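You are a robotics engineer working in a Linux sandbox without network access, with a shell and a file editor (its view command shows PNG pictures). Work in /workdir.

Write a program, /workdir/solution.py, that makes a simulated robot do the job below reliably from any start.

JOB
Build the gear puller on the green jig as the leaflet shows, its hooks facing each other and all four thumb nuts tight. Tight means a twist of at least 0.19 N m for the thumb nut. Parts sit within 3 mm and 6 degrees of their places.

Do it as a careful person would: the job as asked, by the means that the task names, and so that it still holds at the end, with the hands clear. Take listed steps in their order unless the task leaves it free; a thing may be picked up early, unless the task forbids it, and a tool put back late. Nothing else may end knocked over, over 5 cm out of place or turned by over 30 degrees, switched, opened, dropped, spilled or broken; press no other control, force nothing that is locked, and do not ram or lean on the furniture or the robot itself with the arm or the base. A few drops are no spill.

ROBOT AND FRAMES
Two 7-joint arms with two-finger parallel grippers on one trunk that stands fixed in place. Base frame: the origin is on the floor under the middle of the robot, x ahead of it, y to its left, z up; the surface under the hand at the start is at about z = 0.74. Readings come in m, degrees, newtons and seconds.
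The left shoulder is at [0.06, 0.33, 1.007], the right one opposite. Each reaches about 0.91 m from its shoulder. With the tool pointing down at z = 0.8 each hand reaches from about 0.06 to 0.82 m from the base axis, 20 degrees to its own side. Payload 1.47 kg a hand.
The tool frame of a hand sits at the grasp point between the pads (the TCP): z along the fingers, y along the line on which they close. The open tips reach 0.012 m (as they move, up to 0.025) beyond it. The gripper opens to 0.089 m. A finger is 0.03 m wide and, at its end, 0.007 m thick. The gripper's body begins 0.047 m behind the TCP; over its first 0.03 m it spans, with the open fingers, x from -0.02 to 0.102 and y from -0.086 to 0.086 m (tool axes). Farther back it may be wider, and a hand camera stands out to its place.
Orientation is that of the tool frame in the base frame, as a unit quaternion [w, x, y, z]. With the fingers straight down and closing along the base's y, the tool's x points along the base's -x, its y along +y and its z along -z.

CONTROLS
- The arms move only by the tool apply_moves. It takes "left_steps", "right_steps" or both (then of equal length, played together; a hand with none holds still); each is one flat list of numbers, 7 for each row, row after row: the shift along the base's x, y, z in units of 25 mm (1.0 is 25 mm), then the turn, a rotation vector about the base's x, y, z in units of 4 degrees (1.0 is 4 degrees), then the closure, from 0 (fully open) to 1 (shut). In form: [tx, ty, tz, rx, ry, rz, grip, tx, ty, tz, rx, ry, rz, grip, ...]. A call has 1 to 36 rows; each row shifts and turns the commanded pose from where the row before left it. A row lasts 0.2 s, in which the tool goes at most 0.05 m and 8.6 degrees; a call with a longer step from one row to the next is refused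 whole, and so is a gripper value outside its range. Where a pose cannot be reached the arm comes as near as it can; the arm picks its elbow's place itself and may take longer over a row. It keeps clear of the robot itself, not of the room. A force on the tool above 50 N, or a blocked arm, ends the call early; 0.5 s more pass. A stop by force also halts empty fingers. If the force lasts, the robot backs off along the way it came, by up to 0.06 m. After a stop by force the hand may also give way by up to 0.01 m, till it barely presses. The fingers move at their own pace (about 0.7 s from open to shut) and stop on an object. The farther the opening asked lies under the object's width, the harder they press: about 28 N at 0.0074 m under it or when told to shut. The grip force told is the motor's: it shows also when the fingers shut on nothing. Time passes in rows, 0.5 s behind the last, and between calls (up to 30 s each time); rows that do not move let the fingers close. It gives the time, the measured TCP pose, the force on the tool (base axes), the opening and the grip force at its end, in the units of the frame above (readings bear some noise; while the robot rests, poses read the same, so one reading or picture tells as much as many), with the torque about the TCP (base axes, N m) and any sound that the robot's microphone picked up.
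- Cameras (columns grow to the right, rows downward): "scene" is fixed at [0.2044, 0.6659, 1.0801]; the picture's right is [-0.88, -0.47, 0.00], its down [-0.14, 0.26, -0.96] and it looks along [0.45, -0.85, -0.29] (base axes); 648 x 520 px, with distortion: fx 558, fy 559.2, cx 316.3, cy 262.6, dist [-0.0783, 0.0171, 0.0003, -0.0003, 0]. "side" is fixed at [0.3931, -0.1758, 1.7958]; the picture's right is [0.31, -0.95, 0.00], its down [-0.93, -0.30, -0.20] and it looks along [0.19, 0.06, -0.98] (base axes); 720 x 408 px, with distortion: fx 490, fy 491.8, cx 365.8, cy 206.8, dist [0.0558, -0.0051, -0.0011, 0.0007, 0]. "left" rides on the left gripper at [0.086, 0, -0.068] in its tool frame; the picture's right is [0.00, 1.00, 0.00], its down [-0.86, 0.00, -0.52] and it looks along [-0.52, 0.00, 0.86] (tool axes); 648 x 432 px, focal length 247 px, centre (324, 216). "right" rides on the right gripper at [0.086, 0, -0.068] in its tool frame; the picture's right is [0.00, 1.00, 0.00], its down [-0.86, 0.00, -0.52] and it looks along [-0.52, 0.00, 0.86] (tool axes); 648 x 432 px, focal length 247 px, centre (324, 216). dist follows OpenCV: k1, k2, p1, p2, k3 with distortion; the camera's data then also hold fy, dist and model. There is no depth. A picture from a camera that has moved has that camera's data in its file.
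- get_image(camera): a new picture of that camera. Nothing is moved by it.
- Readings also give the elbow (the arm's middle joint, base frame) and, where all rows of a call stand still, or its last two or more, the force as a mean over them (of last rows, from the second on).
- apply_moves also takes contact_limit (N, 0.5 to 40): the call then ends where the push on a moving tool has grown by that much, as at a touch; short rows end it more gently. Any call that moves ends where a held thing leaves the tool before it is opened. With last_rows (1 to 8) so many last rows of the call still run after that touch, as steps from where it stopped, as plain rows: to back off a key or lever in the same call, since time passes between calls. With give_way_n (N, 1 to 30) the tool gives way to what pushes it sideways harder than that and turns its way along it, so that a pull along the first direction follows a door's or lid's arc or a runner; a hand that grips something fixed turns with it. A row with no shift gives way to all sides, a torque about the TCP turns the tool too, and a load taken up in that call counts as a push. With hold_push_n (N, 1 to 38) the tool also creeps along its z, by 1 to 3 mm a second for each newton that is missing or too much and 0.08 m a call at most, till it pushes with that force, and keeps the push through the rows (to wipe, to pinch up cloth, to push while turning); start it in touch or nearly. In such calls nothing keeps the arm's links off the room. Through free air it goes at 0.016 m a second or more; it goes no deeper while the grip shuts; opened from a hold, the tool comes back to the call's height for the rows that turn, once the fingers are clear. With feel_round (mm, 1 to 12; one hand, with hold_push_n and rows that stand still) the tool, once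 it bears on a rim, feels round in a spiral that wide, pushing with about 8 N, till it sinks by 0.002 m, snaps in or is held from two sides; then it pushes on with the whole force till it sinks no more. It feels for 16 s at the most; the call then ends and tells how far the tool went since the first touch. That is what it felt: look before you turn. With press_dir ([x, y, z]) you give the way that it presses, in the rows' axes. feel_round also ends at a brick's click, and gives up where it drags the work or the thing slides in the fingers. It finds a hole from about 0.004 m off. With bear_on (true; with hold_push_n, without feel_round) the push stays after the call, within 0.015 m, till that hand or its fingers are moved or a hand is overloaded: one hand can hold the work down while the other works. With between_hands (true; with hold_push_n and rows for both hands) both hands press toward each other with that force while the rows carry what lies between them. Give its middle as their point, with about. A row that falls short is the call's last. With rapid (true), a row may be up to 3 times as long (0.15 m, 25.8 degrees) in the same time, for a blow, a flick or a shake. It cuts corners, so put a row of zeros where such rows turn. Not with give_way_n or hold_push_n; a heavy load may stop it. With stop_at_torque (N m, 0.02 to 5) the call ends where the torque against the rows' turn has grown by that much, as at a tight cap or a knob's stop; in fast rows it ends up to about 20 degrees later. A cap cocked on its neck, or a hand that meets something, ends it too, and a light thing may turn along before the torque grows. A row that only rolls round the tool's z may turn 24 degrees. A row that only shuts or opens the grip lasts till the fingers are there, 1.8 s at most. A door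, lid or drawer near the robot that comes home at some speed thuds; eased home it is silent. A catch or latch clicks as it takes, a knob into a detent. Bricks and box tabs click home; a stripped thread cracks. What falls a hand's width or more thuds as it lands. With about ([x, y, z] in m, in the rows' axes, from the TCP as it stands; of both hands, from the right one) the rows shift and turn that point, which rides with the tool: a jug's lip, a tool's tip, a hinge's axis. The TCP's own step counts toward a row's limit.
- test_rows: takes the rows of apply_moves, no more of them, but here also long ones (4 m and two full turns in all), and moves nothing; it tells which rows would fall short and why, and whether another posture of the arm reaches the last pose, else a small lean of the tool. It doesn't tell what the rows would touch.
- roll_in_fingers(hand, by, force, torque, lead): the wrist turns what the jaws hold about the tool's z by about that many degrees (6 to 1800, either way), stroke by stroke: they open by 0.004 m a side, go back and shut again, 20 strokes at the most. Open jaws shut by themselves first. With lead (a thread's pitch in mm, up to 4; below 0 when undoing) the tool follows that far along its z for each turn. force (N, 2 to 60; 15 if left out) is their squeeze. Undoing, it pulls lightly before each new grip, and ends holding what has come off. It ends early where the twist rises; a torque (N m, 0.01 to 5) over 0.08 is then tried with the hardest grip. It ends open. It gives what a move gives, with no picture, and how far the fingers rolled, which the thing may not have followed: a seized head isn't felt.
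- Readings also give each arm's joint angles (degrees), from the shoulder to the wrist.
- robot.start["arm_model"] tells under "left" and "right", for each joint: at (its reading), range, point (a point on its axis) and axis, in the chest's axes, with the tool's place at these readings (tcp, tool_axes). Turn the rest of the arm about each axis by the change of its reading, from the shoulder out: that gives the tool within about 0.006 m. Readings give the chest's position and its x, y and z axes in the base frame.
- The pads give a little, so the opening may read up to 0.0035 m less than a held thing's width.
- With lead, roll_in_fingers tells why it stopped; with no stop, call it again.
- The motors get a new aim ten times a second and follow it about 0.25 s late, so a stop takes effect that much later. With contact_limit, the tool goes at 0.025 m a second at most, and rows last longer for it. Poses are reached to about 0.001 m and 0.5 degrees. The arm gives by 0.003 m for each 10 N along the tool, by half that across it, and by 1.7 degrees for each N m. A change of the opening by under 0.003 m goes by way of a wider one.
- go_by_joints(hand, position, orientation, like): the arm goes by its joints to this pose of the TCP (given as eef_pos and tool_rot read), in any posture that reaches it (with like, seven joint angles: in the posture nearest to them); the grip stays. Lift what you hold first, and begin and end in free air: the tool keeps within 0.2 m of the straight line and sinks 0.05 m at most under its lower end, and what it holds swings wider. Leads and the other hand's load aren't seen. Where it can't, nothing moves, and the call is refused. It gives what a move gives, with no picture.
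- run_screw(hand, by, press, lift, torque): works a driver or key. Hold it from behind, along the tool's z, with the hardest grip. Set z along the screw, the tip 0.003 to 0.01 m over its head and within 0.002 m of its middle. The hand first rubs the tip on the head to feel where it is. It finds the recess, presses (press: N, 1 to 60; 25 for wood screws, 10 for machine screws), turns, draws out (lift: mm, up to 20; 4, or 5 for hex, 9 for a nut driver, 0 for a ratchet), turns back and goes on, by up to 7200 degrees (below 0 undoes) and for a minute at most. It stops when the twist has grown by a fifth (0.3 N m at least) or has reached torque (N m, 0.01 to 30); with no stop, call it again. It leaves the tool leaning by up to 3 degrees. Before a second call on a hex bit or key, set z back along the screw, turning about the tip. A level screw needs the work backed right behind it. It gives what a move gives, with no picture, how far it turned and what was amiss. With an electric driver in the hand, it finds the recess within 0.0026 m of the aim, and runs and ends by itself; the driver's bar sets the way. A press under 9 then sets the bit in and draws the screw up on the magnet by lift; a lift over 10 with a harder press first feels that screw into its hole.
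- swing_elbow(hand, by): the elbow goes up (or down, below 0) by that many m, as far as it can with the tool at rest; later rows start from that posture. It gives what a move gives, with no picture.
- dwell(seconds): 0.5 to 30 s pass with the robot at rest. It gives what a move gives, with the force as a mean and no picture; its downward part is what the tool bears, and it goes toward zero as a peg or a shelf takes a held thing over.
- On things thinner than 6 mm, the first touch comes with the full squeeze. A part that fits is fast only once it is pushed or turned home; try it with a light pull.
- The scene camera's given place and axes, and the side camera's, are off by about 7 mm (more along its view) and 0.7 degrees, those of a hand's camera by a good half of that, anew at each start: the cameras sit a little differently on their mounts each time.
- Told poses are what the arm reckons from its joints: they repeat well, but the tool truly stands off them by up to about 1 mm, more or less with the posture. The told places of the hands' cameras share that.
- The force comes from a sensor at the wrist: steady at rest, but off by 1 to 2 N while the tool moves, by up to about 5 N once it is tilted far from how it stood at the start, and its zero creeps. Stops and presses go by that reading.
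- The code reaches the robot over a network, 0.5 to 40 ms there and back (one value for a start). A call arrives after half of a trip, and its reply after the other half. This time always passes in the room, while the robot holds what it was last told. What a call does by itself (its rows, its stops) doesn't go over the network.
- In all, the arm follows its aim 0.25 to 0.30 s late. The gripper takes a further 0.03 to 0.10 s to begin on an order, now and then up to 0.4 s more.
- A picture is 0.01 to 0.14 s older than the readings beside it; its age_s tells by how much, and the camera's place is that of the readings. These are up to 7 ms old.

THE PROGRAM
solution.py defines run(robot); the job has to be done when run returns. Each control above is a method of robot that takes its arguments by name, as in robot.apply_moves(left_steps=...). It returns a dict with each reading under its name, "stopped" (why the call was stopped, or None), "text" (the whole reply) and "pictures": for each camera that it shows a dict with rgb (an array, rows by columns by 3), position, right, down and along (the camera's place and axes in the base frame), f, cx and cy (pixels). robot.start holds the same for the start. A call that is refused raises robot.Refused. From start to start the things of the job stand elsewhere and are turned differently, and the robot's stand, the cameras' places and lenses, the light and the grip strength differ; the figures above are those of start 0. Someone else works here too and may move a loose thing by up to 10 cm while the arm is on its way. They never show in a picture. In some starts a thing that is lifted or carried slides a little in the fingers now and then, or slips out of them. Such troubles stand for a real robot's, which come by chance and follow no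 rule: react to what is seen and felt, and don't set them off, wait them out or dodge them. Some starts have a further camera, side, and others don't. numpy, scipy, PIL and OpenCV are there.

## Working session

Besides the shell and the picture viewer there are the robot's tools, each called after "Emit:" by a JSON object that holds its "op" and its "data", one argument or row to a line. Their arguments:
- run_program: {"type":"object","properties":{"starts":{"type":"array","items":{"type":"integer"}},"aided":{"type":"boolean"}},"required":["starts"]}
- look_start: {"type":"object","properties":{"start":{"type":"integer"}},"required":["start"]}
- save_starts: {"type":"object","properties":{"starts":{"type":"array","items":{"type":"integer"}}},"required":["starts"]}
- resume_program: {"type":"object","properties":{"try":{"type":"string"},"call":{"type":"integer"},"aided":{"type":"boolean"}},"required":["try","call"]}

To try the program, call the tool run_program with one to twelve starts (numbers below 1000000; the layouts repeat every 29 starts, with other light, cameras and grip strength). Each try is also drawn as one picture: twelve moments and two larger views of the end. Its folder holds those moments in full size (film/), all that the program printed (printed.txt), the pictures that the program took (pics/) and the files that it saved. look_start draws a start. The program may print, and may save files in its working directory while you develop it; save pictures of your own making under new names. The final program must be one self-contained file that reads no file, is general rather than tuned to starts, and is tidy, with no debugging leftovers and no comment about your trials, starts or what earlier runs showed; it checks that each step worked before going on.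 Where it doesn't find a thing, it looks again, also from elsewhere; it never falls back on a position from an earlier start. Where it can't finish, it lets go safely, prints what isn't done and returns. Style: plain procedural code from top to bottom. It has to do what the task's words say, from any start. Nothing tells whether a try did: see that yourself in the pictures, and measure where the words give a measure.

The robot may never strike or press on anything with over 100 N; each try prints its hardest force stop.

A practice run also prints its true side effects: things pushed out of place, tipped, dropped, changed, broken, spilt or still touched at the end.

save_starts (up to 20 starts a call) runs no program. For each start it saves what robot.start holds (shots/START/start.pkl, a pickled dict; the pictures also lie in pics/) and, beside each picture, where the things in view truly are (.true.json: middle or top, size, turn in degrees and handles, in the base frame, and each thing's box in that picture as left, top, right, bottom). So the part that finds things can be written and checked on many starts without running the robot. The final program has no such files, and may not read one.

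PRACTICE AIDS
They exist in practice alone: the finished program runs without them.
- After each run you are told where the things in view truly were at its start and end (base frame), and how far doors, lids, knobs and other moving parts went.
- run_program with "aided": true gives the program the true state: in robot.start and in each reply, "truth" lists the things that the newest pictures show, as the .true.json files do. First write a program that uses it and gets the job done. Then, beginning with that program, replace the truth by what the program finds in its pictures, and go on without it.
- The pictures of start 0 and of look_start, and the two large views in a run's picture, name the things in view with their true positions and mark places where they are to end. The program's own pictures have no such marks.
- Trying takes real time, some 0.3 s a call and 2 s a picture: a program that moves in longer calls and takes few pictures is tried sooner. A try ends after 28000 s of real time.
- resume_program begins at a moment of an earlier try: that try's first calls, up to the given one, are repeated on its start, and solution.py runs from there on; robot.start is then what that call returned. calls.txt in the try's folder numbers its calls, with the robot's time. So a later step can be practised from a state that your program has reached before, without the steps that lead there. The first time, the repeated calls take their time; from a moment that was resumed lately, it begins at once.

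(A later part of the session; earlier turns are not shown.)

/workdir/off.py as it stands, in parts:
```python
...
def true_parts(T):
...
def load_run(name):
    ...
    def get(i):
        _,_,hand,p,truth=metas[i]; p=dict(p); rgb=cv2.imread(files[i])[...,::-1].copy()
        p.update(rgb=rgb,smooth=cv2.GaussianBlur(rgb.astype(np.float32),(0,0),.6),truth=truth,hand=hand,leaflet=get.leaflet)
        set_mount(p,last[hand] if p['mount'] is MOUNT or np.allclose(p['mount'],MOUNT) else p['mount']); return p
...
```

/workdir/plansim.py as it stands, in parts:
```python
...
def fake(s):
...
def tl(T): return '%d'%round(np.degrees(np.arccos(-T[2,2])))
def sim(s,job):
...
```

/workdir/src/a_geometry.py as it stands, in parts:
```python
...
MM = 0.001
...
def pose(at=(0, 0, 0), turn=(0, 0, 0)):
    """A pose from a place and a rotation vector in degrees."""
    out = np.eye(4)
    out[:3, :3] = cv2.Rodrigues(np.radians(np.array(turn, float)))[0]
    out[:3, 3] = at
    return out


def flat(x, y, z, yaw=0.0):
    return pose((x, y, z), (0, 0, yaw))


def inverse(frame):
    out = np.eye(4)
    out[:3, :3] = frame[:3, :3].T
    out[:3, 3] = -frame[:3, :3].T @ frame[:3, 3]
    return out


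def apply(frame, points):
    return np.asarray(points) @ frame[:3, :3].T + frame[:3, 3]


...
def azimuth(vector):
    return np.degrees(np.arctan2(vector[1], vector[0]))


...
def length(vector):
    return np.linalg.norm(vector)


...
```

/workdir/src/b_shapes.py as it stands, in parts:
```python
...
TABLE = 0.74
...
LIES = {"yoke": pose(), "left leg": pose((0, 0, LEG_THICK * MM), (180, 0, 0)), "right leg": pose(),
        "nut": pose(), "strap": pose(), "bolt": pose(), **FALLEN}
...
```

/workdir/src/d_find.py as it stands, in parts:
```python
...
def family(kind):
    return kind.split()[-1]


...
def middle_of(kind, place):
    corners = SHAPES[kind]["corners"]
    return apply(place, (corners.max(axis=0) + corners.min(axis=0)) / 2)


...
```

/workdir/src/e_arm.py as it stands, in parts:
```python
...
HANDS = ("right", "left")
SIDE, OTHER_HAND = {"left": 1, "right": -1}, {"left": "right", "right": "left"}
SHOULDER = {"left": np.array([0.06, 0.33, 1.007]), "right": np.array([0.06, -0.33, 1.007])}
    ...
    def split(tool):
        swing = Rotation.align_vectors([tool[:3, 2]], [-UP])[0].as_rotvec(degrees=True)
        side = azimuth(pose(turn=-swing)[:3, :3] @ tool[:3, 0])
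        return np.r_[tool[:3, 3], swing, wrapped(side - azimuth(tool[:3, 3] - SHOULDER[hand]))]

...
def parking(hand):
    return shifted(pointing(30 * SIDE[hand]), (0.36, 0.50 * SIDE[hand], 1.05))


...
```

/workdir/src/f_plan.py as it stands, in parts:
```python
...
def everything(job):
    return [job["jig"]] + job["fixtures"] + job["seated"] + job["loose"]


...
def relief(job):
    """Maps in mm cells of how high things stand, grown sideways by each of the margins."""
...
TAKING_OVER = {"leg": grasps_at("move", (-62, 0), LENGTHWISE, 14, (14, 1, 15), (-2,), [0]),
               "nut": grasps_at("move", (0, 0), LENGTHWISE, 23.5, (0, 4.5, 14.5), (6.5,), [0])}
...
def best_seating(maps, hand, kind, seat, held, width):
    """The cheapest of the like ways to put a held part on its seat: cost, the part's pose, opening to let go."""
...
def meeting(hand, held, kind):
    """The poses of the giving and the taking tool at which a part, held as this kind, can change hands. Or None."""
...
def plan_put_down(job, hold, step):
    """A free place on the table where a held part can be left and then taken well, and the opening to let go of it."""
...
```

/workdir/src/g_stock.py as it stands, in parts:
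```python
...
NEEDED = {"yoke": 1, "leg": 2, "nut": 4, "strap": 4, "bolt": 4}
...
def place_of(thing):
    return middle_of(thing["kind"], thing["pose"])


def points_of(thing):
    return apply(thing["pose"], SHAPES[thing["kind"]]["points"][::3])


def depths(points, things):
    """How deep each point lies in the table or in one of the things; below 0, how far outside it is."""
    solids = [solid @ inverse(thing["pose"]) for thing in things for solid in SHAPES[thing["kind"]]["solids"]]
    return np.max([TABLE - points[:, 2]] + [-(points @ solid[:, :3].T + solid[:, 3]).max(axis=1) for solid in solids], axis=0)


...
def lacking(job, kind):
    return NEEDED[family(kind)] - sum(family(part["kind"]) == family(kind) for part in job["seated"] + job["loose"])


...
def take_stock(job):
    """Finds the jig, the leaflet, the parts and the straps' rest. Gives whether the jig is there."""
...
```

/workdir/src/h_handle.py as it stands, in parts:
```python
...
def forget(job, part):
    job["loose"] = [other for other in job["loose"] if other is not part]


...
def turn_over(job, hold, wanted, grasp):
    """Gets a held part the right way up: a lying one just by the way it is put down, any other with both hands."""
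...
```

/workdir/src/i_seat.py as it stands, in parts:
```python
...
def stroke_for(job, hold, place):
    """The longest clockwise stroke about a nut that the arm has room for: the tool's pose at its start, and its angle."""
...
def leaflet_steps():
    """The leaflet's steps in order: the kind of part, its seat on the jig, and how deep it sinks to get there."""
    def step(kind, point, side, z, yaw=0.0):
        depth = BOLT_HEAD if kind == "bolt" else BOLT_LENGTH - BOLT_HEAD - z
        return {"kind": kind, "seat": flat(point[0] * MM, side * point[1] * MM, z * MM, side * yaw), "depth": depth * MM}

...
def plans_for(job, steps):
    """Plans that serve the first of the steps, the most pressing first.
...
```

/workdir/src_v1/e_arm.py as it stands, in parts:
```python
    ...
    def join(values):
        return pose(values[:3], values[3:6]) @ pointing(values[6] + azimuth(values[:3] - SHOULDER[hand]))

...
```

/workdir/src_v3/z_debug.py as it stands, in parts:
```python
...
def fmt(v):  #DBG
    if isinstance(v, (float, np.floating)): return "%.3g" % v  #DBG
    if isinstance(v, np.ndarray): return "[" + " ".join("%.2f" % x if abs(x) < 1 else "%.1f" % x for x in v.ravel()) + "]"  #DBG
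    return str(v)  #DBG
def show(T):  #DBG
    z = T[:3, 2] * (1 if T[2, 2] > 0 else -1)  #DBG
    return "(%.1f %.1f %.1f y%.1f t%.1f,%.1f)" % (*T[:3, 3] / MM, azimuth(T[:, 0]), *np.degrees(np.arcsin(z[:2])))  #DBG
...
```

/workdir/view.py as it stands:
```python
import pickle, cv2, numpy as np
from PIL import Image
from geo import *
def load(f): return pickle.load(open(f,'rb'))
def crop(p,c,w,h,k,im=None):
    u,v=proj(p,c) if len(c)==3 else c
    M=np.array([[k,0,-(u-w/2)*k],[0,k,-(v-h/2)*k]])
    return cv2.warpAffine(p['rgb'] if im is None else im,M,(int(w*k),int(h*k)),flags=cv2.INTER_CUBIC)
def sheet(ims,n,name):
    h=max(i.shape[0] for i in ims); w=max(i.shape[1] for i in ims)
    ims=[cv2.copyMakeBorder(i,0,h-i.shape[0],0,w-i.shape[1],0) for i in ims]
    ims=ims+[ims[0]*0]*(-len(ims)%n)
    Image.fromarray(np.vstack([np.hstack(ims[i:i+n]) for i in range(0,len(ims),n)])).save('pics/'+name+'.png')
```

```bash
cd /workdir && cat src/i_seat.py src/z_debug.py build.py off.py
```

```text
# ---------------------------------------------------------------- seating parts on the jig

def refit_jig(job, picture, hold):
    """Fits the jig and what is seated on it anew, as this hand sees it from here."""
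    jig = job["jig"]["pose"]
    things = [job["jig"]] + job["seated"]
    covers = [(SHAPES[thing["kind"]], picture["view"] @ thing["pose"]) for thing in things]
    in_hand = [picture["fingers"], (SHAPES[hold["part"]["kind"]], inverse(picture["mount"]) @ hold["held"])]

    def change(values):
        return jig @ flat(values[0], values[1], 0, values[2]) @ inverse(jig)

    terms = [(picture, SHAPES[thing["kind"]], lambda v, at=thing["pose"]: picture["view"] @ change(v) @ at,
              in_hand + covers[:number] + covers[number + 1:]) for number, thing in enumerate(things)]
    values, found, _ = fit(terms, (2 * MM, 2 * MM, 0.5))
    for thing in things:
        thing["pose"] = change(values) @ thing["pose"]
    log(job, "jig", found, show(job["jig"]["pose"]), view=[(t["kind"], t["pose"]) for t in things])  #DBG


def sink(job, hold, tool, allowed):
    """Lowers a held part onto its seat, feeling round for the way in if it stops high. Gives how high it stays."""
    hand = hold["hand"]
    high = lower(job, hand, raised(tool, -0.004), 0.0015, 4) - 0.004
    log(job, "down", (tool_of(job, hand) - tool)[:3, 3] / MM)  #DBG
    if high > allowed and is_held(job, hold):
        send(job, hand, [job["aim"][hand]] * 3, hold_push_n=8, feel_round=2 if high < 0.0045 else 3, press_dir=[0, 0, -1])
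        log(job, "FELT", [l for l in job["reading"]["text"].split("\n") if not l.startswith(("left_", "right_", "chest", "truth"))])  #DBG
        job["aim"][hand] = tool_of(job, hand)
        lift(job, hand, 0.002)
        high = lower(job, hand, raised(job["aim"][hand], (tool - job["aim"][hand])[2, 3] - 0.004), 0.0015, 4) - 0.004
        log(job, "down", (tool_of(job, hand) - tool)[:3, 3] / MM)  #DBG
    return high


def looks_seated(job, hand, part):
    """Whether a part that has been let go of is seen on its seat, from where the hand is or else from elsewhere."""
    for away in (None, (-0.04, 0), (0, 0.05 * SIDE[hand])):
        picture = take_picture(job, hand) if away is None else look_over(job, hand, [place_of(part)[:2] + away], 0.97)[0]
        place, found = fit_thing([picture], part["kind"], part["pose"], others=neighbours(job, part))
        log(job, "seated", part["kind"], found, show(inverse(part["pose"]) @ place), view=(part["kind"], place))  #DBG
        if found > 0.34 and length(middle_of(part["kind"], place) - place_of(part)) < 3 * MM:
            return True
    return False


def seat_part(job, hold, step):
    """Puts a held part on its seat and lets go. Gives whether it is there; if not, it is still held or has been lost.

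    A nut that slides down its bolt without meeting the thread is upside down.
    """
    hand, part, seat, depth = hold["hand"], hold["part"], step["seat"], step["depth"]
    allowed = 0.0087 if part["kind"] == "nut" else 0.002
    for _ in range(4):
        cost, place, opening = best_seating(relief(job), hand, part["kind"], job["jig"]["pose"] @ seat, hold["held"], hold["width"])
        on_jig = inverse(job["jig"]["pose"]) @ place
        log(job, "SEAT", part["kind"], cost, show(place @ inverse(hold["held"])))  #DBG
        if cost == np.inf or not carry(job, hold, raised(place @ inverse(hold["held"]), depth + 0.009)):
            return False
        picture = take_picture(job, hand)
        if has_slid(job, picture, hold):
            continue
        refit_jig(job, picture, hold)
        tool = job["jig"]["pose"] @ on_jig @ inverse(hold["held"])
        send(job, hand, [raised(tool, depth + rise) for rise in (0.007, 0.005, 0.003)])
        high = sink(job, hold, tool, allowed) if is_held(job, hold) else np.inf
        if not is_held(job, hold):
            return False
        if part["kind"] == "nut" and high < 0.004:
            part["kind"] = "upturned nut"
            lift(job, hand, depth + 0.009 - high)
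            return False
        if high < max(allowed, depth - 0.006):
            part = {**part, "pose": job["jig"]["pose"] @ on_jig}
            if part["kind"] == "nut":
                part["tight"] = screw_down(job, hold, part["pose"], high)
            let_go(job, hand, opening)
            if not looks_seated(job, hand, part):
                return False
            job["seated"].append(part)
            return True
        lift(job, hand, depth + 0.009 - high)
        if part["kind"] == "bolt":
            hold["held"] = hold["held"] @ flat(0, 0, 0, 20)
    return False


# ---------------------------------------------------------------- screwing the nuts down

NUT_GAP = 0.031
TIGHT, FIRM, RESISTING = 0.195, 0.26, 0.08


def stroke_for(job, hold, place):
    """The longest clockwise stroke about a nut that the arm has room for: the tool's pose at its start, and its angle."""
    hand, axis, points = hold["hand"], place[:3, 3], gripper_points(NUT_GAP, hold["width"])
    maps, tool, room = relief(job), place @ inverse(hold["held"]), {1: 0, -1: 0}
    for sense in room:
        while room[sense] < 330 and tool_cost(maps, hand, swung(tool, axis, sense * (room[sense] + 6)), points) < np.inf:
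            room[sense] += 6
    return {"hand": hand, "axis": axis, "start": swung(tool, axis, room[1]), "angle": room[1] + room[-1],
            "pace": 24 if tool[2, 2] < -0.998 else 8}


def twist(job, stroke, end, pace, lead=0.0, **options):
    """Turns the tool about the nut to an angle of its stroke, sinking by lead a turn. Gives whether a torque stopped it."""
    def angle_now():
        return (azimuth(stroke["start"][:, 0]) - azimuth(job["aim"][stroke["hand"]][:, 0]) + 15) % 360 - 15

    begin = angle_now()
    angles = np.linspace(begin, end, int(abs(end - begin) / pace) + 2)[1:]
    poses = [raised(swung(stroke["start"], stroke["axis"], -angle), max(stroke["high"] - lead * (angle - begin) / 360, -MM))
             for angle in angles]
    stopped = send(job, stroke["hand"], poses, rapid=pace > 8, **options)
    stroke["high"] -= lead * (angle_now() - begin) / 360
    return "torque" in (stopped or "")


def regrip(job, stroke, back_to):
    """Opens, turns back and grips the nut again. Gives the twist that the new grip itself puts on it."""
    hand = stroke["hand"]
    work_fingers(job, hand, NUT_GAP)
    twist(job, stroke, back_to, stroke["pace"])
    free = job["reading"][hand + "_moment"][2]
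    work_fingers(job, hand, 0)
    return job["reading"][hand + "_moment"][2] - free


def tighten(job, stroke, goal, pace):
    """One slow stroke with a new grip. Gives whether the nut stood up to this twist before the pads slipped."""
    end = min(stroke["angle"], 150)
    preload = regrip(job, stroke, max(end - 12 * pace, 0))
    felt = twist(job, stroke, end, pace, stop_at_torque=round(goal - min(preload, 0.1), 3))
    log(job, "tighten", goal, preload, felt, nut_truth(job, stroke))  #DBG
    return felt


def screw_down(job, hold, place, high):
    """Runs a nut down from the bolt's tip and tightens it. Gives whether it is felt to be tight.

    A weak grip slips before the nut is firm, but each such stroke takes it a little further.
    """
    stroke, firm = {**stroke_for(job, hold, place), "high": high}, 0
    log(job, "STROKE", stroke["angle"], stroke["pace"])  #DBG
    for _ in range(60):
        resists = twist(job, stroke, stroke["angle"], stroke["pace"], THREAD_PITCH * MM, stop_at_torque=RESISTING)
        if not is_held(job, hold):
            return False
        log(job, "stroke", resists, stroke["high"] / MM, nut_truth(job, stroke))  #DBG
        if (resists and stroke["high"] < 0.001) or stroke["high"] < -0.005:
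            break
        regrip(job, stroke, 0)
    for _ in range(9):
        firm += tighten(job, stroke, FIRM, 3)
        if firm == 2:
            return True
    return any(tighten(job, stroke, TIGHT, 2) for _ in range(6))


# ---------------------------------------------------------------- the job

def leaflet_steps():
    """The leaflet's steps in order: the kind of part, its seat on the jig, and how deep it sinks to get there."""
    def step(kind, point, side, z, yaw=0.0):
        depth = BOLT_HEAD if kind == "bolt" else BOLT_LENGTH - BOLT_HEAD - z
        return {"kind": kind, "seat": flat(point[0] * MM, side * point[1] * MM, z * MM, side * yaw), "depth": depth * MM}

    def straps(z):
        return [step("strap", (FAR_POCKET + NEAR_POCKET) / 2, side, z, azimuth(FAR_POCKET - NEAR_POCKET)) for side in (1, -1)]

    pockets = list(product((FAR_POCKET, NEAR_POCKET), (1, -1)))
    return ([step("bolt", point, side, -BOLT_HEAD, 30) for point, side in pockets]
            + straps(0)
            + [step("yoke", FAR_POCKET, 0, STRAP_THICK)]
            + [step(hand + " leg", NEAR_POCKET, side, STRAP_THICK, -1.8) for hand, side in SIDE.items()]
            + straps(STRAP_THICK + LEG_THICK)
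            + [step("nut", point, side, 2 * STRAP_THICK + LEG_THICK) for point, side in pockets])


def plans_for(job, steps):
    """Plans that serve the first of the steps, the most pressing first.

    Before the yoke goes on, parts are moved that would end up under its spindle. A part that has fallen over or onto
    something comes before those that lie ready.
    """
    wanted = steps[0]["kind"]
    parts = [part for part in job["loose"] if family(part["kind"]) == family(wanted)]
    if wanted == "yoke":
        yoke = apply(job["jig"]["pose"] @ steps[0]["seat"], SHAPES["yoke"]["points"])
        for part in job["loose"]:
            if part["kind"] != "yoke" and cdist(points_of(part)[:, :2], yoke[:, :2]).min() < 0.015:
                step = min(steps, key=lambda step: (step["kind"] != part["kind"], family(step["kind"]) != family(part["kind"])))
                yield plan_fetch(job, [part], step, only_move=True)
    astray = [[part] for part in parts if part["kind"] in FALLEN or part["pose"][2, 3] not in (TABLE, RAIL_TOP)]
    ready = [part for part in parts if part["kind"] == wanted]
    for group in astray + ([ready] if ready else [[part] for part in parts]):
        yield plan_fetch(job, group, steps[0])


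def do_step(job, steps):
    """Fetches a part for the first of the steps and seats it, with as many tries as are sensible. Gives whether it is seated."""
    looks_left = 2
    for _ in range(24):
        plan = next((plan for plan in plans_for(job, steps) if plan["cost"] < np.inf), None)
        if not plan:
            log(job, "NO PLAN")  #DBG
            if not looks_left:
                return False
            looks_left -= 1
            look_anew(job, family(steps[0]["kind"]))
            continue
        hold, step = pick(job, plan), plan["step"]
        if not hold:
            continue
        if plan["direct"] and hold["part"]["kind"] != step["kind"]:
            turn_over(job, hold, step["kind"], plan["grasp"])
        elif plan["direct"] and seat_part(job, hold, step):
            return True
        if not (is_held(job, hold) and put_down(job, hold, step)):
            log(job, "LOST", step["kind"])  #DBG
            where = job["aim"][hold["hand"]][:2, 3]
            release(job, hold["hand"])
            look_for(job, [family(step["kind"])], where)
    return False


def look_anew(job, name):
    """Doubts what is known of the loose parts of this name, and searches for them again."""
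    parts = [part for part in job["loose"] if family(part["kind"]) == name]
    for part in parts:
        forget(job, part)
        job["mistakes"].append(part)
    look_for(job, [name], place_of(parts[0])[:2] if parts else None)


def release(job, hand):
    """Sets down whatever the shut fingers still hold, right where they are, and opens them."""
    job["aim"][hand] = tool_of(job, hand)
    if job["grip"][hand] == 1:
        send(job, hand, [job["aim"][hand]] * 3)
        if opening_of(job, hand) > 3 * MM:
            lower(job, hand, raised(job["aim"][hand], TABLE - job["aim"][hand][2, 3]), 0.003, 4)
        let_go(job, hand, opening_of(job, hand) + 0.008, 0.02)


def run(robot):
    job = {"robot": robot, "reading": robot.start, "grip": dict.fromkeys(HANDS, 0.0), "mount": dict.fromkeys(HANDS, MOUNT),
           "leaflet": flat(2, 0, TABLE), "fixtures": [], "seated": [], "loose": [], "mistakes": []}
    job["aim"] = {hand: tool_of(job, hand) for hand in HANDS}
    steps = leaflet_steps()
    try:
        if take_stock(job):
            while steps and do_step(job, steps):
                steps.pop(0)
    except robot.Refused as refusal:
        print("Stopped early:", refusal)
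    for hand in HANDS:
        release(job, hand)
        park(job, hand)
    loose_nuts = sum(not part.get("tight", True) for part in job["seated"])
    if steps:
        print("Not done: these parts aren't in place:", ", ".join(step["kind"] for step in steps))
    if loose_nuts:
        print("Not done: the full twist wasn't felt on", loose_nuts, "of the nuts.")


import pickle  #DBG
def fmt(v):  #DBG
    if isinstance(v, (float, np.floating)): return "%.3g" % v  #DBG
    if isinstance(v, np.ndarray): return "[" + " ".join("%.2f" % x if abs(x) < 1 else "%.1f" % x for x in v.ravel()) + "]"  #DBG
    return str(v)  #DBG
def show(T):  #DBG
    z = T[:3, 2] * (1 if T[2, 2] > 0 else -1)  #DBG
    return "(%.1f %.1f %.1f y%.1f t%.1f,%.1f)" % (*T[:3, 3] / MM, azimuth(T[:, 0]), *np.degrees(np.arcsin(z[:2])))  #DBG
def log(job, *words, view=None):  #DBG
    line = "%6.1f #%d " % (job["reading"].get("clock", 0), job.get("shots", 0) - 1) + " ".join(map(fmt, words))  #DBG
    open("log.txt", "a").write(line + "\n")  #DBG
    if view is not None: pickle.dump(("view", job["shots"] - 1, line, view), open("meta.pkl", "ab"))  #DBG
def log_reply(job, hand, what):  #DBG
    r = job["reading"]  #DBG
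    extra = {k: v for k, v in r.items() if not k.startswith(("left_", "right_", "chest")) and k not in ("text", "pictures", "clock", "stopped", "truth") and "joints allow" not in k}  #DBG
    log(job, "   .", hand[0], what, show(tool_of(job, hand)), "F", np.array(r[hand + "_force"]), "M", np.array(r[hand + "_moment"]), "op %.1f" % (r[hand + "_opening"] / MM), r[hand + "_finger_force"], (r["stopped"] or "")[:60], [k for k in extra if "stopped in" not in k] and extra or "", held_truth(job, hand))  #DBG
def log_picture(job, hand, picture):  #DBG
    job["shots"] = job.get("shots", 0) + 1  #DBG
    pickle.dump(("picture", job["shots"] - 1, hand, {k: picture[k] for k in ("tool", "opening", "mount", "f", "centre")}, job["truth"]), open("meta.pkl", "ab"))  #DBG
def nut_truth(job, stroke):  #DBG
    T = job["reading"].get("truth") or []  #DBG
    return [(t["name"][-4:], t["yaw"], t["centre"][2]) for t in T if length(np.array(t["centre"][:2]) - stroke["axis"][:2]) < .005]  #DBG
def held_truth(job, hand):  #DBG
    T = job["reading"].get("truth") or []; tool = tool_of(job, hand)  #DBG
    T = [t for t in T if length(np.array(t["centre"]) - apply(tool, (0, 0, .025))) < .05 and t["name"].split()[-1] in ("bolt", "nut", "strap", "yoke", "leg")]  #DBG
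    if job["grip"][hand] < 1 or not T: return ""  #DBG
    t = min(T, key=lambda t: length(np.array(t["centre"]) - apply(tool, (0, 0, .025))))  #DBG
    return "HT %s %.1f %.1f %.1f %d %.0f" % (t["name"].split()[-1], *apply(inverse(tool), t["centre"]) / MM, t["tilt"], wrapped(t["yaw"] - azimuth(tool[:, 0])))  #DBG
import glob, sys
text=''.join(open(f).read() for f in sorted(glob.glob('/workdir/src/*.py')))
if 'final' in sys.argv:
    text='\n'.join(l for l in text.split('\n') if not l.endswith('#DBG')).rstrip('\n')+'\n'
open('/workdir/solution.py','w').write(text); compile(text,'solution.py','exec'); print(len(text.split('\n')),'lines')
import glob, pickle, time, json, sys
for f in sorted(glob.glob('/workdir/src/*.py')): exec(compile(open(f).read(),f,'exec'))
from view import load, sheet
from layouts import things
np.set_printoptions(precision=2,suppress=True,linewidth=170)
def oldpic(f):
    p=load(f); eef=np.eye(4); eef[:3,:3]=p['R']; eef[:3,3]=p['tcp']
    return dict(rgb=p['rgb'],smooth=cv2.GaussianBlur(p['rgb'].astype(np.float32),(0,0),0.6),f=247.1,centre=np.array([p['cx'],p['cy']])-.5,tool=eef,opening=p['opening'],truth=p['truth'],hand=p['hand'])
def oldsurvey(s):
    out=[]
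    for h in ('left','right'):
        P=[oldpic('runs/005_start%d/sv_%s%d.pkl'%(s,h,i)) for i in range(6)]
        m,f=camera_mount(P)
        for p in P: set_mount(p,m)
        out+=P
    return out
def overlay(pic,items,c=None,w=648,h=432,k=2,g=.7):
    "items: (shape, frame in camera, blockers)"
    u,v=(324,216) if c is None else c
    M=np.array([[k,0,-(u-w/2)*k],[0,k,-(v-h/2)*k]])
    im=cv2.warpAffine((255*(pic['rgb']/255.)**g).astype(np.uint8),M,(int(w*k),int(h*k)),flags=cv2.INTER_CUBIC)
    for shape,frame,bl in items:
        sh=visible_edges(pic,shape,frame,bl)
        for q in to_pixels(pic,apply(frame,shape['points'][sh]))*k+M[:,2]:
            cv2.circle(im,(int(q[0]*16),int(q[1]*16)),14,(255,0,255),-1,cv2.LINE_AA,4)
    return im
NAMES={'puller bolt':'bolt','thumb nut':'nut','link strap':'strap','red puller yoke':'yoke'}
def true_parts(T):
    out=[]
    for t in T:
        k=NAMES.get(t['name']); x,y,_=t['centre']; z=t['foot_top_z'][0]
        if t['name']=='puller leg':
            hook=1 if t['tilt']<90 else -1
            out.append(('right leg' if hook>0 else 'left leg',flat(x,y,z,t['yaw']+90*hook)@flat(.0437,-.005*hook,0)))
        elif k: out.append((k,flat(x,y,z,t['yaw']+(90 if k=='yoke' else 0))))
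    return out
def load_run(name):
    "pictures (list) and views (list of (index, line, items))"
    d='runs/'+name+'/'; files=[f for f in sorted(glob.glob(d+'pics/*.png'),key=lambda f:int(f.split('/')[-1].split('_')[0])) if not f.split('/')[-1].startswith('000')]
    metas,views=[],[]
    with open(d+'meta.pkl','rb') as f:
        while True:
            try: r=pickle.load(f)
            except EOFError: break
            if r[0]=='picture': metas.append(r)
            else: views.append((r[1],r[2],r[3] if isinstance(r[3],list) else [r[3]]))
    last={m[2]:m[3]['mount'] for m in metas}
    def get(i):
        _,_,hand,p,truth=metas[i]; p=dict(p); rgb=cv2.imread(files[i])[...,::-1].copy()
        p.update(rgb=rgb,smooth=cv2.GaussianBlur(rgb.astype(np.float32),(0,0),.6),truth=truth,hand=hand,leaflet=get.leaflet)
        set_mount(p,last[hand] if p['mount'] is MOUNT or np.allclose(p['mount'],MOUNT) else p['mount']); return p
    get.count=len(metas); get.leaflet=flat(2,0,TABLE)
    for l in open(d+'log.txt'):
        if 'leaflet (' in l:
            w=l.split('leaflet (')[1].split(); get.leaflet=flat(float(w[0])*MM,float(w[1])*MM,TABLE,float(w[3][1:].rstrip(')')))
            w=l.split('(')[1].split(); get.jig=flat(float(w[0])*MM,float(w[1])*MM,JIG_TOP,float(w[3][1:].rstrip(')'))); break
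    for h in last:
        if np.allclose(last[h],MOUNT): last[h]=camera_mount([get(i) for i in range(min(12,len(metas))) if metas[i][2]==h])[0]
    return get,views
def tile(p,items,text,size=300,span=None,g=.7):
    fr=[(SHAPES[k],p['view']@T,[p['fingers']]) for k,T in items]
    if fr:
        c=np.vstack([to_pixels(p,apply(f,s['corners'])) for s,f,_ in fr]).clip((0,0),(648,432)); w=span or max(70,(c.max(0)-c.min(0)).max()*1.25); c=(c.max(0)+c.min(0))/2
    else: c=np.array([324,240]); w=span or 260
    im=overlay(p,fr,c,w,w,size/w,g); im=cv2.resize(im,(size,size))
    cv2.putText(im,text,(2,14),0,.5,(0,0,0),3); cv2.putText(im,text,(2,14),0,.5,(255,255,0),1); return im
```

```bash
cd /workdir && cat plansim.py; echo ------; cat fallsim.py; echo ------; cat drops.py; echo -----; cat logv.sh; cat look.py; cat layouts.py
```

```text
exec(open('off.py').read())
def log(*a,**k): pass
JIGS=pickle.load(open('jigs.pkl','rb'))
def fake(s):
    T=things(s); jig=flat(*JIGS[s],JIG_TOP)
    job={'aim':{h:parking(h) for h in HANDS},'jig':{'kind':'jig','pose':jig},'seated':[],'leaflet':flat(jig[0,3]+.245,jig[1,3],TABLE),'loose':[{'kind':k,'pose':p} for k,p in true_parts(T)]}
    for t in T:
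        if t['name']=='leaflet' and abs(t['centre'][1]-jig[1,3])<.2:
            job['leaflet']=flat(*t['centre'][:2],TABLE,t['yaw']+90)@flat(-.053,0,0); job['real']=1
    for f in sorted(glob.glob('runs/*_start*/log.txt')):
        if int(f.split('start')[1].split('/')[0])%29==s:
            for l in open(f):
                if 'leaflet (' in l:
                    w=l.split('leaflet (')[1].split(); job['leaflet']=flat(float(w[0])*MM,float(w[1])*MM,TABLE,float(w[3][1:].rstrip(')')))@flat(0,{0:-.0174,2:.005,21:.004,23:.004,25:.004,6:.013,8:-.0056}.get(s,0)*('runs/01'+'0' in f),0); job['real']=1; break
    st=np.array([p['pose'][:3,3] for p in job['loose'] if p['kind']=='strap'])
    job['fixtures']=[{'kind':'rest','pose':flat(*st.mean(0)[:2],TABLE,azimuth(np.linalg.svd(st-st.mean(0))[2][0]))}]
    return job
def tl(T): return '%d'%round(np.degrees(np.arccos(-T[2,2])))
def sim(s,job):
    out=[]; t0=time.time()
    for kind,seat,depth in leaflet_steps():
        txt=kind.split()[-1][0]; place0=job['jig']['pose']@seat
        for _ in range(6):
            plan=next_plan(job,kind,place0)
            if not plan:
                txt+='NOPLAN'
                for p in job['loose']:
                    if p['kind']==kind:
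                        m=middle_of(p); txt+='[%s d%.3f az%.0f leaf%s]'%(show(p['pose']),min(length((m-SHOULDER[h])[:2]) for h in HANDS),azimuth(m-SHOULDER['left' if m[1]>0 else 'right']),fmt(apply(inverse(job['leaflet']),m)[:2]))
                break
            part=plan['part']; g=plan['grasp']; forget(job,part)
            txt+='%s%s/%d'%(plan['hand'][0].upper(),tl(g['tool'])+('w' if g['width']>.07 else '')+('l%d'%(g['low']*1000) if kind=='strap' and g['width']>.07 else ''),plan['cost'])
            job['aim']={h:parking(h) for h in HANDS}; job['aim'][plan['hand']]=part['pose']@g['tool']
            hold=dict(part=part,hand=plan['hand'],width=g['width'],held=inverse(g['tool']))
            if plan['direct'] and part['kind'].startswith('lying'):
                turn_over(job,hold,kind,g); txt+='T'
            elif plan['direct'] and part['kind']!=kind:
                held=hold['held']@flat(0,0,0,g['side']*(kind=='nut'))@LIES[part['kind']]@inverse(LIES[kind]); A,B=meeting(hold['hand'],held,kind); h=OTHER_HAND[hold['hand']]
                hold.update(hand=h,width=TAKING_OVER[family(kind)][0]['width'],held=inverse(B)@A@held); part['kind']=kind; job['aim'][h]=B; txt+='H'
            elif plan['direct']:
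                part['pose']=best_seating(relief(job),plan['hand'],kind,place0,hold['held'],g['width'])[1]
                if kind=='nut': txt+='s%d'%stroke_for(job,hold,part['pose'])['angle']
                job['seated'].append(part); break
            place,_=plan_put_down(job,hold,kind,place0); txt+='>'
            if place is part['pose']: txt+='NOSPOT'; break
            part['pose']=place; part['moves']=part.get('moves',0)+1; job['loose'].append(part)
        out.append(txt)
    print(s,'*' if 'real' in job else '','%.0fs'%(time.time()-t0),*out,flush=True)
if __name__=='__main__':
    for s in map(int,sys.argv[1:]): sim(s,fake(s))
------
exec(open('plansim.py').read().split("if __name__")[0])
rng=np.random.default_rng(int(sys.argv[1]))
for s in map(int,sys.argv[2:]):
    job=fake(s)
    for fam in ('leg','nut','bolt'):
        P=[p for p in job['loose'] if family(p['kind'])==fam]; p=P[rng.integers(len(P))]
        K=[k for k in LIES if family(k)==fam and k!=p['kind']]; m=middle_of(p); p['kind']=K[rng.integers(len(K))]
        c=SHAPES[p['kind']]['corners']; p['pose']=flat(m[0],m[1],TABLE,rng.uniform(0,360))@pose(-(c.max(0)+c.min(0))/2*[1,1,0]); print(p['kind'],end='; ')
    sim(s,job)
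------
exec(open('off.py').read())
import os,re
ims=[]
for r in sorted(os.listdir('runs')):
    if not r.startswith(tuple(sys.argv[1:])) or not os.path.exists('runs/%s/meta.pkl'%r): continue
    L=open('runs/%s/log.txt'%r).read().split('\n'); get=None
    for i,l in enumerate(L):
        if ' LOST ' in l:
            fam=l.split()[-1]; n=int(l.split()[1][1:])
            if get is None: get,views=load_run(r)
            f=next((x for x in L[i:] if ' found ' in x or ' PICK ' in x),'')
            T=get(min(n+3,get.count-1))['truth'] or get(min(n+2,get.count-1))['truth'] or []
            txt=''
            if 'found' in f:
                w=re.search(r'\(([-\d.]+) ([-\d.]+) ([-\d.]+)',f); c=np.array([float(x) for x in w.groups()])*MM
                TT=[t for k in range(1,4) for t in (get(min(n+k,get.count-1))['truth'] or []) if t['name'].endswith(fam)]
                if TT:
                    t=min(TT,key=lambda t:length(np.array(t['centre'])-c)); txt='TRUE %s tilt %s yaw %s'%(t['centre'],t['tilt'],t['yaw'])
                    V=best_views([get(n+k) for k in range(1,4)],np.array(t['centre']))
                    if V:
                        p=V[0]; u=to_pixels(p,apply(p['view'],t['centre'])); im=overlay(p,[],u,170,170,240/170); ims.append(cv2.putText(cv2.resize(im,(240,240)),'%s #%d'%(r[-7:],n),(2,14),0,.5,(255,0,0),1))
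            print(r,l.split()[0],'#%d'%n,' '.join(f.split()[2:])[:62],txt)
sheet(ims,8,'m')
-----
#!/bin/bash
# logv.sh RUN from to [all]
awk -v a=$2 -v b=$3 '/^ *[0-9]+\.[0-9] #/ && $1>=a && $1<=b' runs/$1/log.txt | { [ -z "$4" ] && grep -v '    \. ' || cat; } | sed 's/ t-\?0.0,-\?0.0//g' | cut -c1-${W:-200}
# look.py RUN ids... : tiles with logged overlays ; rN = raw crop; fN = full picture
exec(open('off.py').read())
get,views=load_run(sys.argv[1]); ims=[]; size=320
for a in sys.argv[2:]:
    if a[0]=='f': ims.append(cv2.putText((255*(get(int(a[1:]))['rgb']/255.)**.75).astype(np.uint8),a,(2,14),0,.5,(255,0,0),1)); continue
    if a[0]=='r': ims.append(tile(get(int(a[1:])),[],a,size,170)); continue
    lo,hi=(list(map(int,a.split('-')))*2)[:2] if '-' not in a else map(int,a.split('-'))
    for i,line,items in views:
        if lo<=i<=hi: ims.append(tile(get(i),items,' '.join(line.split()[1:5])[:30],size))
sheet(ims,min(len(ims),6 if ims[0].shape[1]<400 else 3),'m')
import pickle, json, glob, numpy as np
def things(s):
    T={}
    for f in glob.glob(f'shots/{s}/pics/*.true.json'):
        for t in json.load(open(f))['things']: T[(t['name'],tuple(t['centre']))]=t
    return list(T.values())
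```

```bash
cd /workdir && python3 - <<'EOF'
s=open('plansim.py').read()
a=s.index("def sim(s,job):"); b=s.index("if __name__")
new='''def sim(s,job,quiet=False,only=None):
    out=[]; t0=time.time(); steps=leaflet_steps(); job.setdefault('mistakes',[])
    if only is not None: steps=steps[only[0]:]; 
    n=0
    while steps:
        n+=1
        if only is not None and n>only[1]: break
        kind=steps[0]['kind']; txt=kind.split()[-1][0]
        for _ in range(8):
            plan=next((p for p in plans_for(job,steps) if p['cost']<np.inf),None)
            if not plan:
                txt+='NOPLAN'
                for p in job['loose']:
                    if family(p['kind'])==family(kind):
                        m=place_of(p); txt+='[%s d%.3f az%.0f leaf%s]'%(show(p['pose']),min(length((m-SHOULDER[h])[:2]) for h in HANDS),azimuth(m-SHOULDER['left' if m[1]>0 else 'right']),fmt(apply(inverse(job['leaflet']),m)[:2]))
                break
            part=plan['part']; g=plan['grasp']; step=plan['step']; forget(job,part); want=step['kind']
            if family(want)!=family(kind): txt+='(CLEAR %s)'%part['kind']
            txt+='%s%s/%d'%(plan['hand'][0].upper(),tl(g['tool'])+('w' if g['width']>.07 else '')+('l%d'%(g['low']*1000) if kind=='strap' and g['width']>.07 else ''),plan['cost'])
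            job['aim']={h:parking(h) for h in HANDS}; job['aim'][plan['hand']]=part['pose']@g['tool']
            hold=dict(part=part,hand=plan['hand'],width=g['width'],held=inverse(g['tool']))
            if plan['direct'] and part['kind'].startswith('lying'):
                turn_over(job,hold,want,g); txt+='T'
            elif plan['direct'] and part['kind']!=want:
                held=hold['held']@flat(0,0,0,g['side']*(want=='nut'))@LIES[part['kind']]@inverse(LIES[want]); A,B=meeting(hold['hand'],held,want); h=OTHER_HAND[hold['hand']]
                hold.update(hand=h,width=TAKING_OVER[family(want)][0]['width'],held=inverse(B)@A@held); part['kind']=want; job['aim'][h]=B; txt+='H'
            elif plan['direct']:
                part['pose']=best_seating(relief(job),plan['hand'],want,job['jig']['pose']@step['seat'],hold['held'],g['width'])[1]
                if kind=='nut': txt+='s%d'%stroke_for(job,hold,part['pose'])['angle']
                job['seated'].append(part); break
            place,_=plan_put_down(job,hold,step); txt+='>'
            if place is part['pose']: txt+='NOSPOT'; break
            part['pose']=place; part['moves']=part.get('moves',0)+1; job['loose'].append(part)
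        else: txt+='ENDLESS'
        out.append(txt); steps.pop(0)
    if not quiet: print(s,'*' if 'real' in job else '','%.0fs'%(time.time()-t0),*out,flush=True)
    return out
'''
open('plansim.py','w').write(s[:a]+new+s[b:])
s=open('fallsim.py').read().replace('middle_of(p)','place_of(p)'); open('fallsim.py','w').write(s)
EOF
(python3 plansim.py $(seq 0 2 28) > ps1.txt 2>&1 &) ; python3 plansim.py $(seq 1 2 27) > ps2.txt 2>&1; sleep 20; cat ps1.txt ps2.txt | sort -n | cut -c1-330
```

```text
0 * 6s bR0/3 bR0/0 bR0/0 bL18/8 sL0/2 sR0/3 yL30/55>R0w/20 lR12/8 lR0/2 sR0/2 sL0/28>R0/3 nR0/0s318 nR0/0s318 nR0/0s318 nR0/0s318
1 * 7s bL0/3 bL0/0 bL6/3 bL24/6 sL0/0 sL0/1 yL0w/14 lR0/5 lR18/17 sL0/4 sL12wl-8/38>L0/1 nR0/3s318 nR0/0s318 nR0/0s318 nR18/34>R0/0s318
2 * 6s bL0/3 bL6/1 bL0/0 bL42/13 sL0/1 sL0/1 yL6w/9 lR0/5 lR0/3 sL0/4 sL0/2 nR0/3s318 nR0/0s318 nR0/0s318 nR6/26>R0/0s318
3 * 6s bR0/3 bR0/0 bL0/3 bL30/10 sL0/1 sR0/21 yL6/51>R0w/12 lR0/2 lR0/2 sL0/4 sL0/29>R0/6 nR0/0s318 nR0/0s318 nR0/0s318 nR0/0s318
4 * 7s bR0/3 bR0/0 bR6/1 bL6/4 sL0/0 sL0/28>R0/4 yR0/43>R0w/8 lR0/2 lR0/2 sL0/3 sL0/28>R0/3 nR0/0s318 nR0/0s318 nR18/33>R0/0s318 nR30/36>R0/0s318
5  6s bL0/3 bL0/0 bL6/1 bL24/6 sL0/0 sL0/1 yL12w/12 lR0/5 lR0/2 sL0/3 sL0/1 nR0/3s318 nR0/0s318 nR0/0s318 nR24/36>R0/0s318
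6 * 7s bR0/3 bR0/0 bR6/2 bL18/7 sL2/6 sL0/28>R0/3 yR0w/7 lR0/2 lR7/48>R0/3 sL2/10 sL24wl-8/45>R0/3 nR0/0s318 nR0/0s318 nR12/30>R0/0s318 nR24/35>R0/0s318
7 * 7s bL0/3 bL6/1 bR6/4 bR0/0 sL0/3 sL0/1 yL0w/6 lR0/5 lR0/2 sL0/3 sL0/1 nL0/0s318 nR0/5s318 nR18/37>L0/4s318 nL24/34>L0/1s318
8 * 6s bR0/3 bR0/0 bR0/0 bL0/3 sL0/0 sL0/1 yL12w/13 lR0/5 lR12/8 sL0/3 sL12wl-8/39>R0/3 nR0/0s318 nR0/0s318 nR0/2s318 nR18/34>R0/0s318
9  7s bR0/3 bR0/0 bL0/3 bL6/3 sL0/0 sL0/1 yL0/41>L0w/8 lR0/16 lR0/3 sL0/3 sL0/2 nR0/3s318 nR0/0s318 nR0/27>R0/0s318 nR12/32>R0/0s318
10  5s bR0/3 bR0/0 bL0/3 bR18/8 sL0/3 sL0/1 yL12w/12 lR0/5 lR0/3 sL0/3 sL0/1 nR0/3s318 nR0/0s318 nR0/0s318 nR0/0s318
11  7s bR0/3 bR6/2 bL0/3 bL30/10 sL0/0 sL0/1 y(CLEAR nut)L6/26>(CLEAR nut)L0/26>L0w/6 lR0/5 lR0/2 sL0/3 sL0/1 nL0/0s318 nL0/0s318 nL0/0s318 nR0/3s318
12 * 6s bL0/3 bL0/0 bL0/0 bR0/3 sL0/3 sL0/1 yL0w/7 lR0/16 lR6/5 sL0/3 sL0/1 nR0/3s318 nR0/1s318 nR0/17s318 nR6/27>R0/0s318
13 * 5s bR0/5 bR6/3 bL0/3 bL18/5 sL0/2 sL0/28>R0/3 yR0w/6 lR18/13 lR0/2 sL0/6 sL6wl-8/39>R0/3 nR0/0s318 nR0/0s318 nR0/0s318 nR0/0s318
14  5s bL0/3 bL0/0 bL18/4 bL24/6 sL0/0 sL0/1 yL0w/7 lR0/5 lR0/9 sL0/4 sL6wl-8/37>R0/3 nL0/3s318 nL0/2s318 nL0/6s318 nR0/3s318
15 * 6s bL0/3 bL0/0 bR0/3 bR6/1 sL0/3 sL0/1 yL0w/7 lR0/5 lL6/14 sL0/0 sL0/1 nL0/0s318 nL0/0s318 nR0/3s318 nR30/36>R0/0s318
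16  6s bL0/3 bL0/0 bL0/0 bL0/0 sL0/0 sL0/1 y(CLEAR left leg)L6/32>L0w/6 lL0/2 lL0/3 sL0/0 sL0/1 nR0/28>L0/3s318 nR0/3s318 nR0/1s318 nR6/26>R0/0s318
17 * 5s bL0/3 bL6/2 bR0/3 bR18/4 sL0/3 sL2/6 yL0w/9 lR12/13 lR0/3 sL0/3 sL2/10 nL0/4s318 nR0/3s318 nR0/0s318 nR0/0s318
18 * 7s bR0/3 bR0/0 bR24/8 bL24/9 sL0/0 sL0/28>R0/8 yR6w/9 lR0/2 lR0/32>R0/3 sL0/3 sL0/28>R0/3 nR0/0s318 nR0/0s318 nR0/0s318 nR6/28>R0/0s318
19 * 5s bR0/3 bR0/0 bR0/0 bL0/3 sL0/0 sL0/1 yL0w/16 lL0/15 lR30/22 sL0/3 sL0/1 nL0/0s318 nR0/3s318 nR0/0s318 nR0/0s318
20 * 6s bL0/3 bL0/0 bL0/0 bR0/3 sL0/3 sL0/1 y(CLEAR nut)L6/26>L0w/7 lR0/5 lR0/2 sL0/3 sL0/1 nL0/0s318 nR0/3s318 nR0/0s318 nL0/7s318
21 * 6s bL0/3 bL0/0 bL0/0 bL18/4 sL0/0 sL0/1 yR6w/14 lR0/2 lR4/39>L0/6 sL0/0 sL24wl-12/41>L0/1 nR0/3s318 nR0/0s318 nR0/2s318 nR0/14s318
22 * 5s bR0/3 bR0/0 bR0/0 bR0/0 sL0/3 sL0/1 yL0w/12 lR0/5 lR0/4 sL0/3 sL0/1 nL0/0s318 nR0/3s318 nR0/0s318 nR0/0s318
23 * 8s bL0/3 bL0/0 bL0/1 bL54/45>L0/0 sL0/0 sL0/1 yL0w/7 lL0/3 lR0/6 sL0/4 sL0/1 nL0/0s318 nL0/0s318 nL0/0s318 nL0/2s318
24  6s bL0/3 bL6/1 bR0/3 bR0/0 sL0/3 sL0/1 yL0w/7 lR0/5 lR0/3 sL0/3 sL0/1 nR0/3s318 nR0/0s318 nR0/0s318 nR12/30>R0/0s318
25 * 6s bR6/6 bR18/4 bL6/4 bL18/4 sL0/35>R2/10 sL0/28>R0/5 y(CLEAR nut)R12/82>R36w/25 lR0/2 lR0/3 sL0/37>R4/12 sL12wl-8/41>R0/4 nR12/50s120 nR12/50s162 nR0/0s318 nR0/0s318
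26 * 7s bR0/3 bR0/0 bL0/3 bL24/7 sL0/1 sR0/17 yR0w/7 lR0/2 lR30/20 sL0/4 sL0/29>R0/3 nR0/0s318 nR0/0s318 nR0/28>R0/0s318 nR18/33>R0/0s318
27  6s bL0/3 bL0/0 bR6/4 bR36/11 sL0/3 sL0/1 yL0w/6 lR6/9 lR0/4 sL0/3 sL0/1 nL0/0s318 nL0/2s318 nR0/3s318 nR0/0s318
28 * 6s bL0/3 bL6/1 bR0/3 bL24/9 sL0/0 sL0/1 yL0w/7 lR6/8 lR0/4 sL0/3 sL0/1 nL0/0s318 nR0/3s318 nR0/0s318 nR18/34>R0/0s318
```

```bash
cd /workdir && cat > dropsim.py <<'EOF'
# random landings of a part during its step: can it be planned?
exec(open('plansim.py').read().split("if __name__")[0])
rng=np.random.default_rng(int(sys.argv[1])); fam=sys.argv[2]; N=int(sys.argv[3])
import copy
bad=0
for n in range(N):
    s=int(rng.integers(29)); job=fake(s); job['mistakes']=[]; steps=leaflet_steps()
    idx=[i for i,st in enumerate(steps) if family(st['kind'])==fam]; i=idx[-1] if fam!='strap' else idx[-1]
    # seat everything before
    for st in steps[:i]:
        c=[p for p in job['loose'] if p['kind']==st['kind']]; p=min(c,key=lambda p:length(place_of(p)-job['jig']['pose'][:3,3])); forget(job,p)
        job['seated'].append({'kind':st['kind'],'pose':job['jig']['pose']@st['seat']})
    p=[p for p in job['loose'] if p['kind']==steps[i]['kind']][0]; forget(job,p)
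    a=place_of(p); b=(job['jig']['pose']@steps[i]['seat'])[:3,3]
    for _ in range(200):
        m=a+(b-a)*rng.uniform(0,1)+rng.normal(0,.03,3); K=[k for k in LIES if family(k)==fam]; kind=K[rng.integers(len(K))]
        th={'kind':kind,'pose':flat(m[0],m[1],TABLE,rng.uniform(0,360))@pose(-middle_of(kind,pose())*[1,1,0])}
        P=points_of(th); P=P[P[:,2]>TABLE+1*MM]
        if depths(P,everything(job)).max()<-0.5*MM and (apply(inverse(job['leaflet']),P)[:,0]<0).all(): break
    job['loose'].append(th); gap=-max(depths(P+[0,0,0],[t]).max() if False else -cdist(P[:,:2],points_of(t)[:,:2]).min() for t in everything(job) if t is not th)
    out=sim(s,job,True,(i,1))[0]
    if 'NO' in out or 'END' in out: bad+=1; print(s,kind,'gap %.0f'%(gap/MM),out[:150],flush=True)
print(fam,bad,'of',N)
EOF
(python3 dropsim.py 1 strap 120 > ps1.txt 2>&1; python3 dropsim.py 1 yoke 40 >> ps1.txt 2>&1 ) & (python3 dropsim.py 1 bolt 60; python3 dropsim.py 1 nut 60; python3 dropsim.py 1 leg 60) > ps2.txt 2>&1; wait; cat ps1.txt ps2.txt
```

```text
6 strap gap 1 sNOPLAN[(727.9 0.5 740.0 y72.2 t0.0,0.0) d0.745 az-26 leaf[-0.12 0.01]]
19 strap gap 1 sNOPLAN[(699.3 5.7 740.0 y9.6 t0.0,0.0) d0.717 az-27 leaf[-0.13 -0.03]]
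1 strap gap 37 sNOPLAN[(805.4 155.8 740.0 y24.7 t0.0,0.0) d0.766 az-13 leaf[-0.04 0.20]]
17 strap gap 8 sNOPLAN[(740.5 -71.4 740.0 y-64.2 t0.0,0.0) d0.728 az21 leaf[-0.14 -0.08]]
strap 4 of 120
yoke 0 of 40
14 lying bolt gap 7 bNOPLAN[(705.5 136.3 740.0 y9.5 t0.0,0.0) d0.673 az-17 leaf[-0.17 0.10]]
20 lying bolt gap 10 bNOPLAN[(677.3 81.6 740.0 y97.6 t0.0,0.0) d0.666 az-22 leaf[-0.14 0.10]]
18 lying bolt gap 1 bNOPLAN[(654.0 -25.3 740.0 y-10.1 t0.0,0.0) d0.667 az27 leaf[-0.18 0.09]]
4 lying bolt gap 8 bNOPLAN[(552.8 33.6 740.0 y-9.8 t0.0,0.0) d0.575 az-31 leaf[-0.29 0.09]]
bolt 4 of 60
nut 0 of 60
leg 0 of 60
```

```bash
cd /workdir && cat > stocktest.py <<'EOF'
exec(open('off.py').read())
import os
LOG=[]
def log(job,*w,view=None): LOG.append(' '.join(map(fmt,w)))
def newjob(): return {"reading":{"clock":0},"leaflet":flat(2,0,TABLE),"fixtures":[],"seated":[],"loose":[],"mistakes":[]}
def stock_of(r):
    global survey,look_for
    get,_=load_run(r); get.leaflet=flat(2,0,TABLE); P=[get(i) for i in range(12)]
    keep=look_for; survey=lambda job:P; look_for=lambda *a:None
    job=newjob(); t0=time.time(); take_stock(job); look_for=keep
    return job,P,time.time()-t0
if __name__=='__main__':
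  for r in sys.argv[1:]:
    job,P,t=stock_of(r)
    T={}
    for p in P[::-1]:
        for x in p['truth'] or []: T[(x['name'],tuple(np.round(x['centre'],2)))]=x
    TP=true_parts(T.values()); txt=[]
    for p in job['loose']:
        d=min([length(middle_of(k,q)-place_of(p)) for k,q in TP if k==p['kind']],default=9)
        txt.append('%s%.2f%s'%(p['kind'].split()[-1][0],p['score'],'' if d<.003 else '(OFF %.0f)'%(d/MM)))
    print(r,'%.0fs'%t,'lack',[(k,lacking(job,k)) for k in NEEDED if lacking(job,k)],*txt,flush=True)
EOF
R=$(ls runs | grep '^014_start'); echo $R; (python3 stocktest.py $(echo $R | cut -d' ' -f1-6) > ps1.txt 2>&1 &); python3 stocktest.py $(echo $R | cut -d' ' -f7-12) > ps2.txt 2>&1; sleep 8; cat ps1.txt ps2.txt
```

```text
014_start13 014_start15 014_start17 014_start2 014_start23 014_start25 014_start26 014_start28 014_start3 014_start4 014_start6 014_start7
014_start13 10s lack [] y0.74 l0.72 l0.69 n0.83 n0.79 n0.78 n0.73 s0.59 s0.55 s0.55 s0.50 b0.65 b0.62 b0.60 b0.57
014_start15 8s lack [] y0.77 l0.71 l0.71 n0.78 n0.76 n0.73 n0.71 s0.63 s0.61 s0.61 s0.57 b0.70 b0.66 b0.65 b0.63
014_start17 9s lack [] y0.76 l0.68 l0.64 n0.70 n0.69 n0.65 n0.64 s0.61 s0.61 s0.60 s0.58 b0.59 b0.57 b0.57 b0.56
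014_start2 7s lack [] y0.74 l0.69 l0.64 n0.74 n0.72 n0.71 n0.69 s0.65 s0.62 s0.60 s0.59 b0.69 b0.62 b0.61 b0.61
014_start23 8s lack [] y0.76 l0.71 l0.67 n0.78 n0.76 n0.76 n0.73 s0.67 s0.65 s0.65 s0.64 b0.72 b0.70 b0.67 b0.59
014_start25 9s lack [] y0.73 l0.74 l0.74 n0.77 n0.77 n0.75 n0.75 s0.63 s0.62 s0.61 s0.60 b0.66 b0.66 b0.63 b0.60
014_start26 9s lack [] y0.74 l0.74 l0.73 n0.81 n0.80 n0.79 n0.76 s0.67 s0.67 s0.63 s0.62 b0.75 b0.73 b0.67 b0.67
014_start28 9s lack [] y0.75 l0.73 l0.72 n0.74 n0.74 n0.71 n0.70 s0.63 s0.61 s0.60 s0.60 b0.64 b0.61 b0.58 b0.58
014_start3 9s lack [] y0.76 l0.74 l0.73 n0.79 n0.76 n0.76 n0.75 s0.67 s0.67 s0.65 s0.64 b0.74 b0.71 b0.71 b0.67
014_start4 7s lack [] y0.75 l0.74 l0.74 n0.81 n0.76 n0.76 n0.73 s0.64 s0.64 s0.63 s0.62 b0.75 b0.72 b0.69 b0.67
014_start6 8s lack [] y0.71 l0.70 l0.67 n0.72 n0.71 n0.67 n0.66 s0.62 s0.60 s0.59 s0.56 b0.66 b0.65 b0.63 b0.63
014_start7 9s lack [] y0.74 l0.73 l0.70 n0.79 n0.78 n0.77 n0.74 s0.67 s0.63 s0.62 s0.58 b0.71 b0.70 b0.69 b0.64
```

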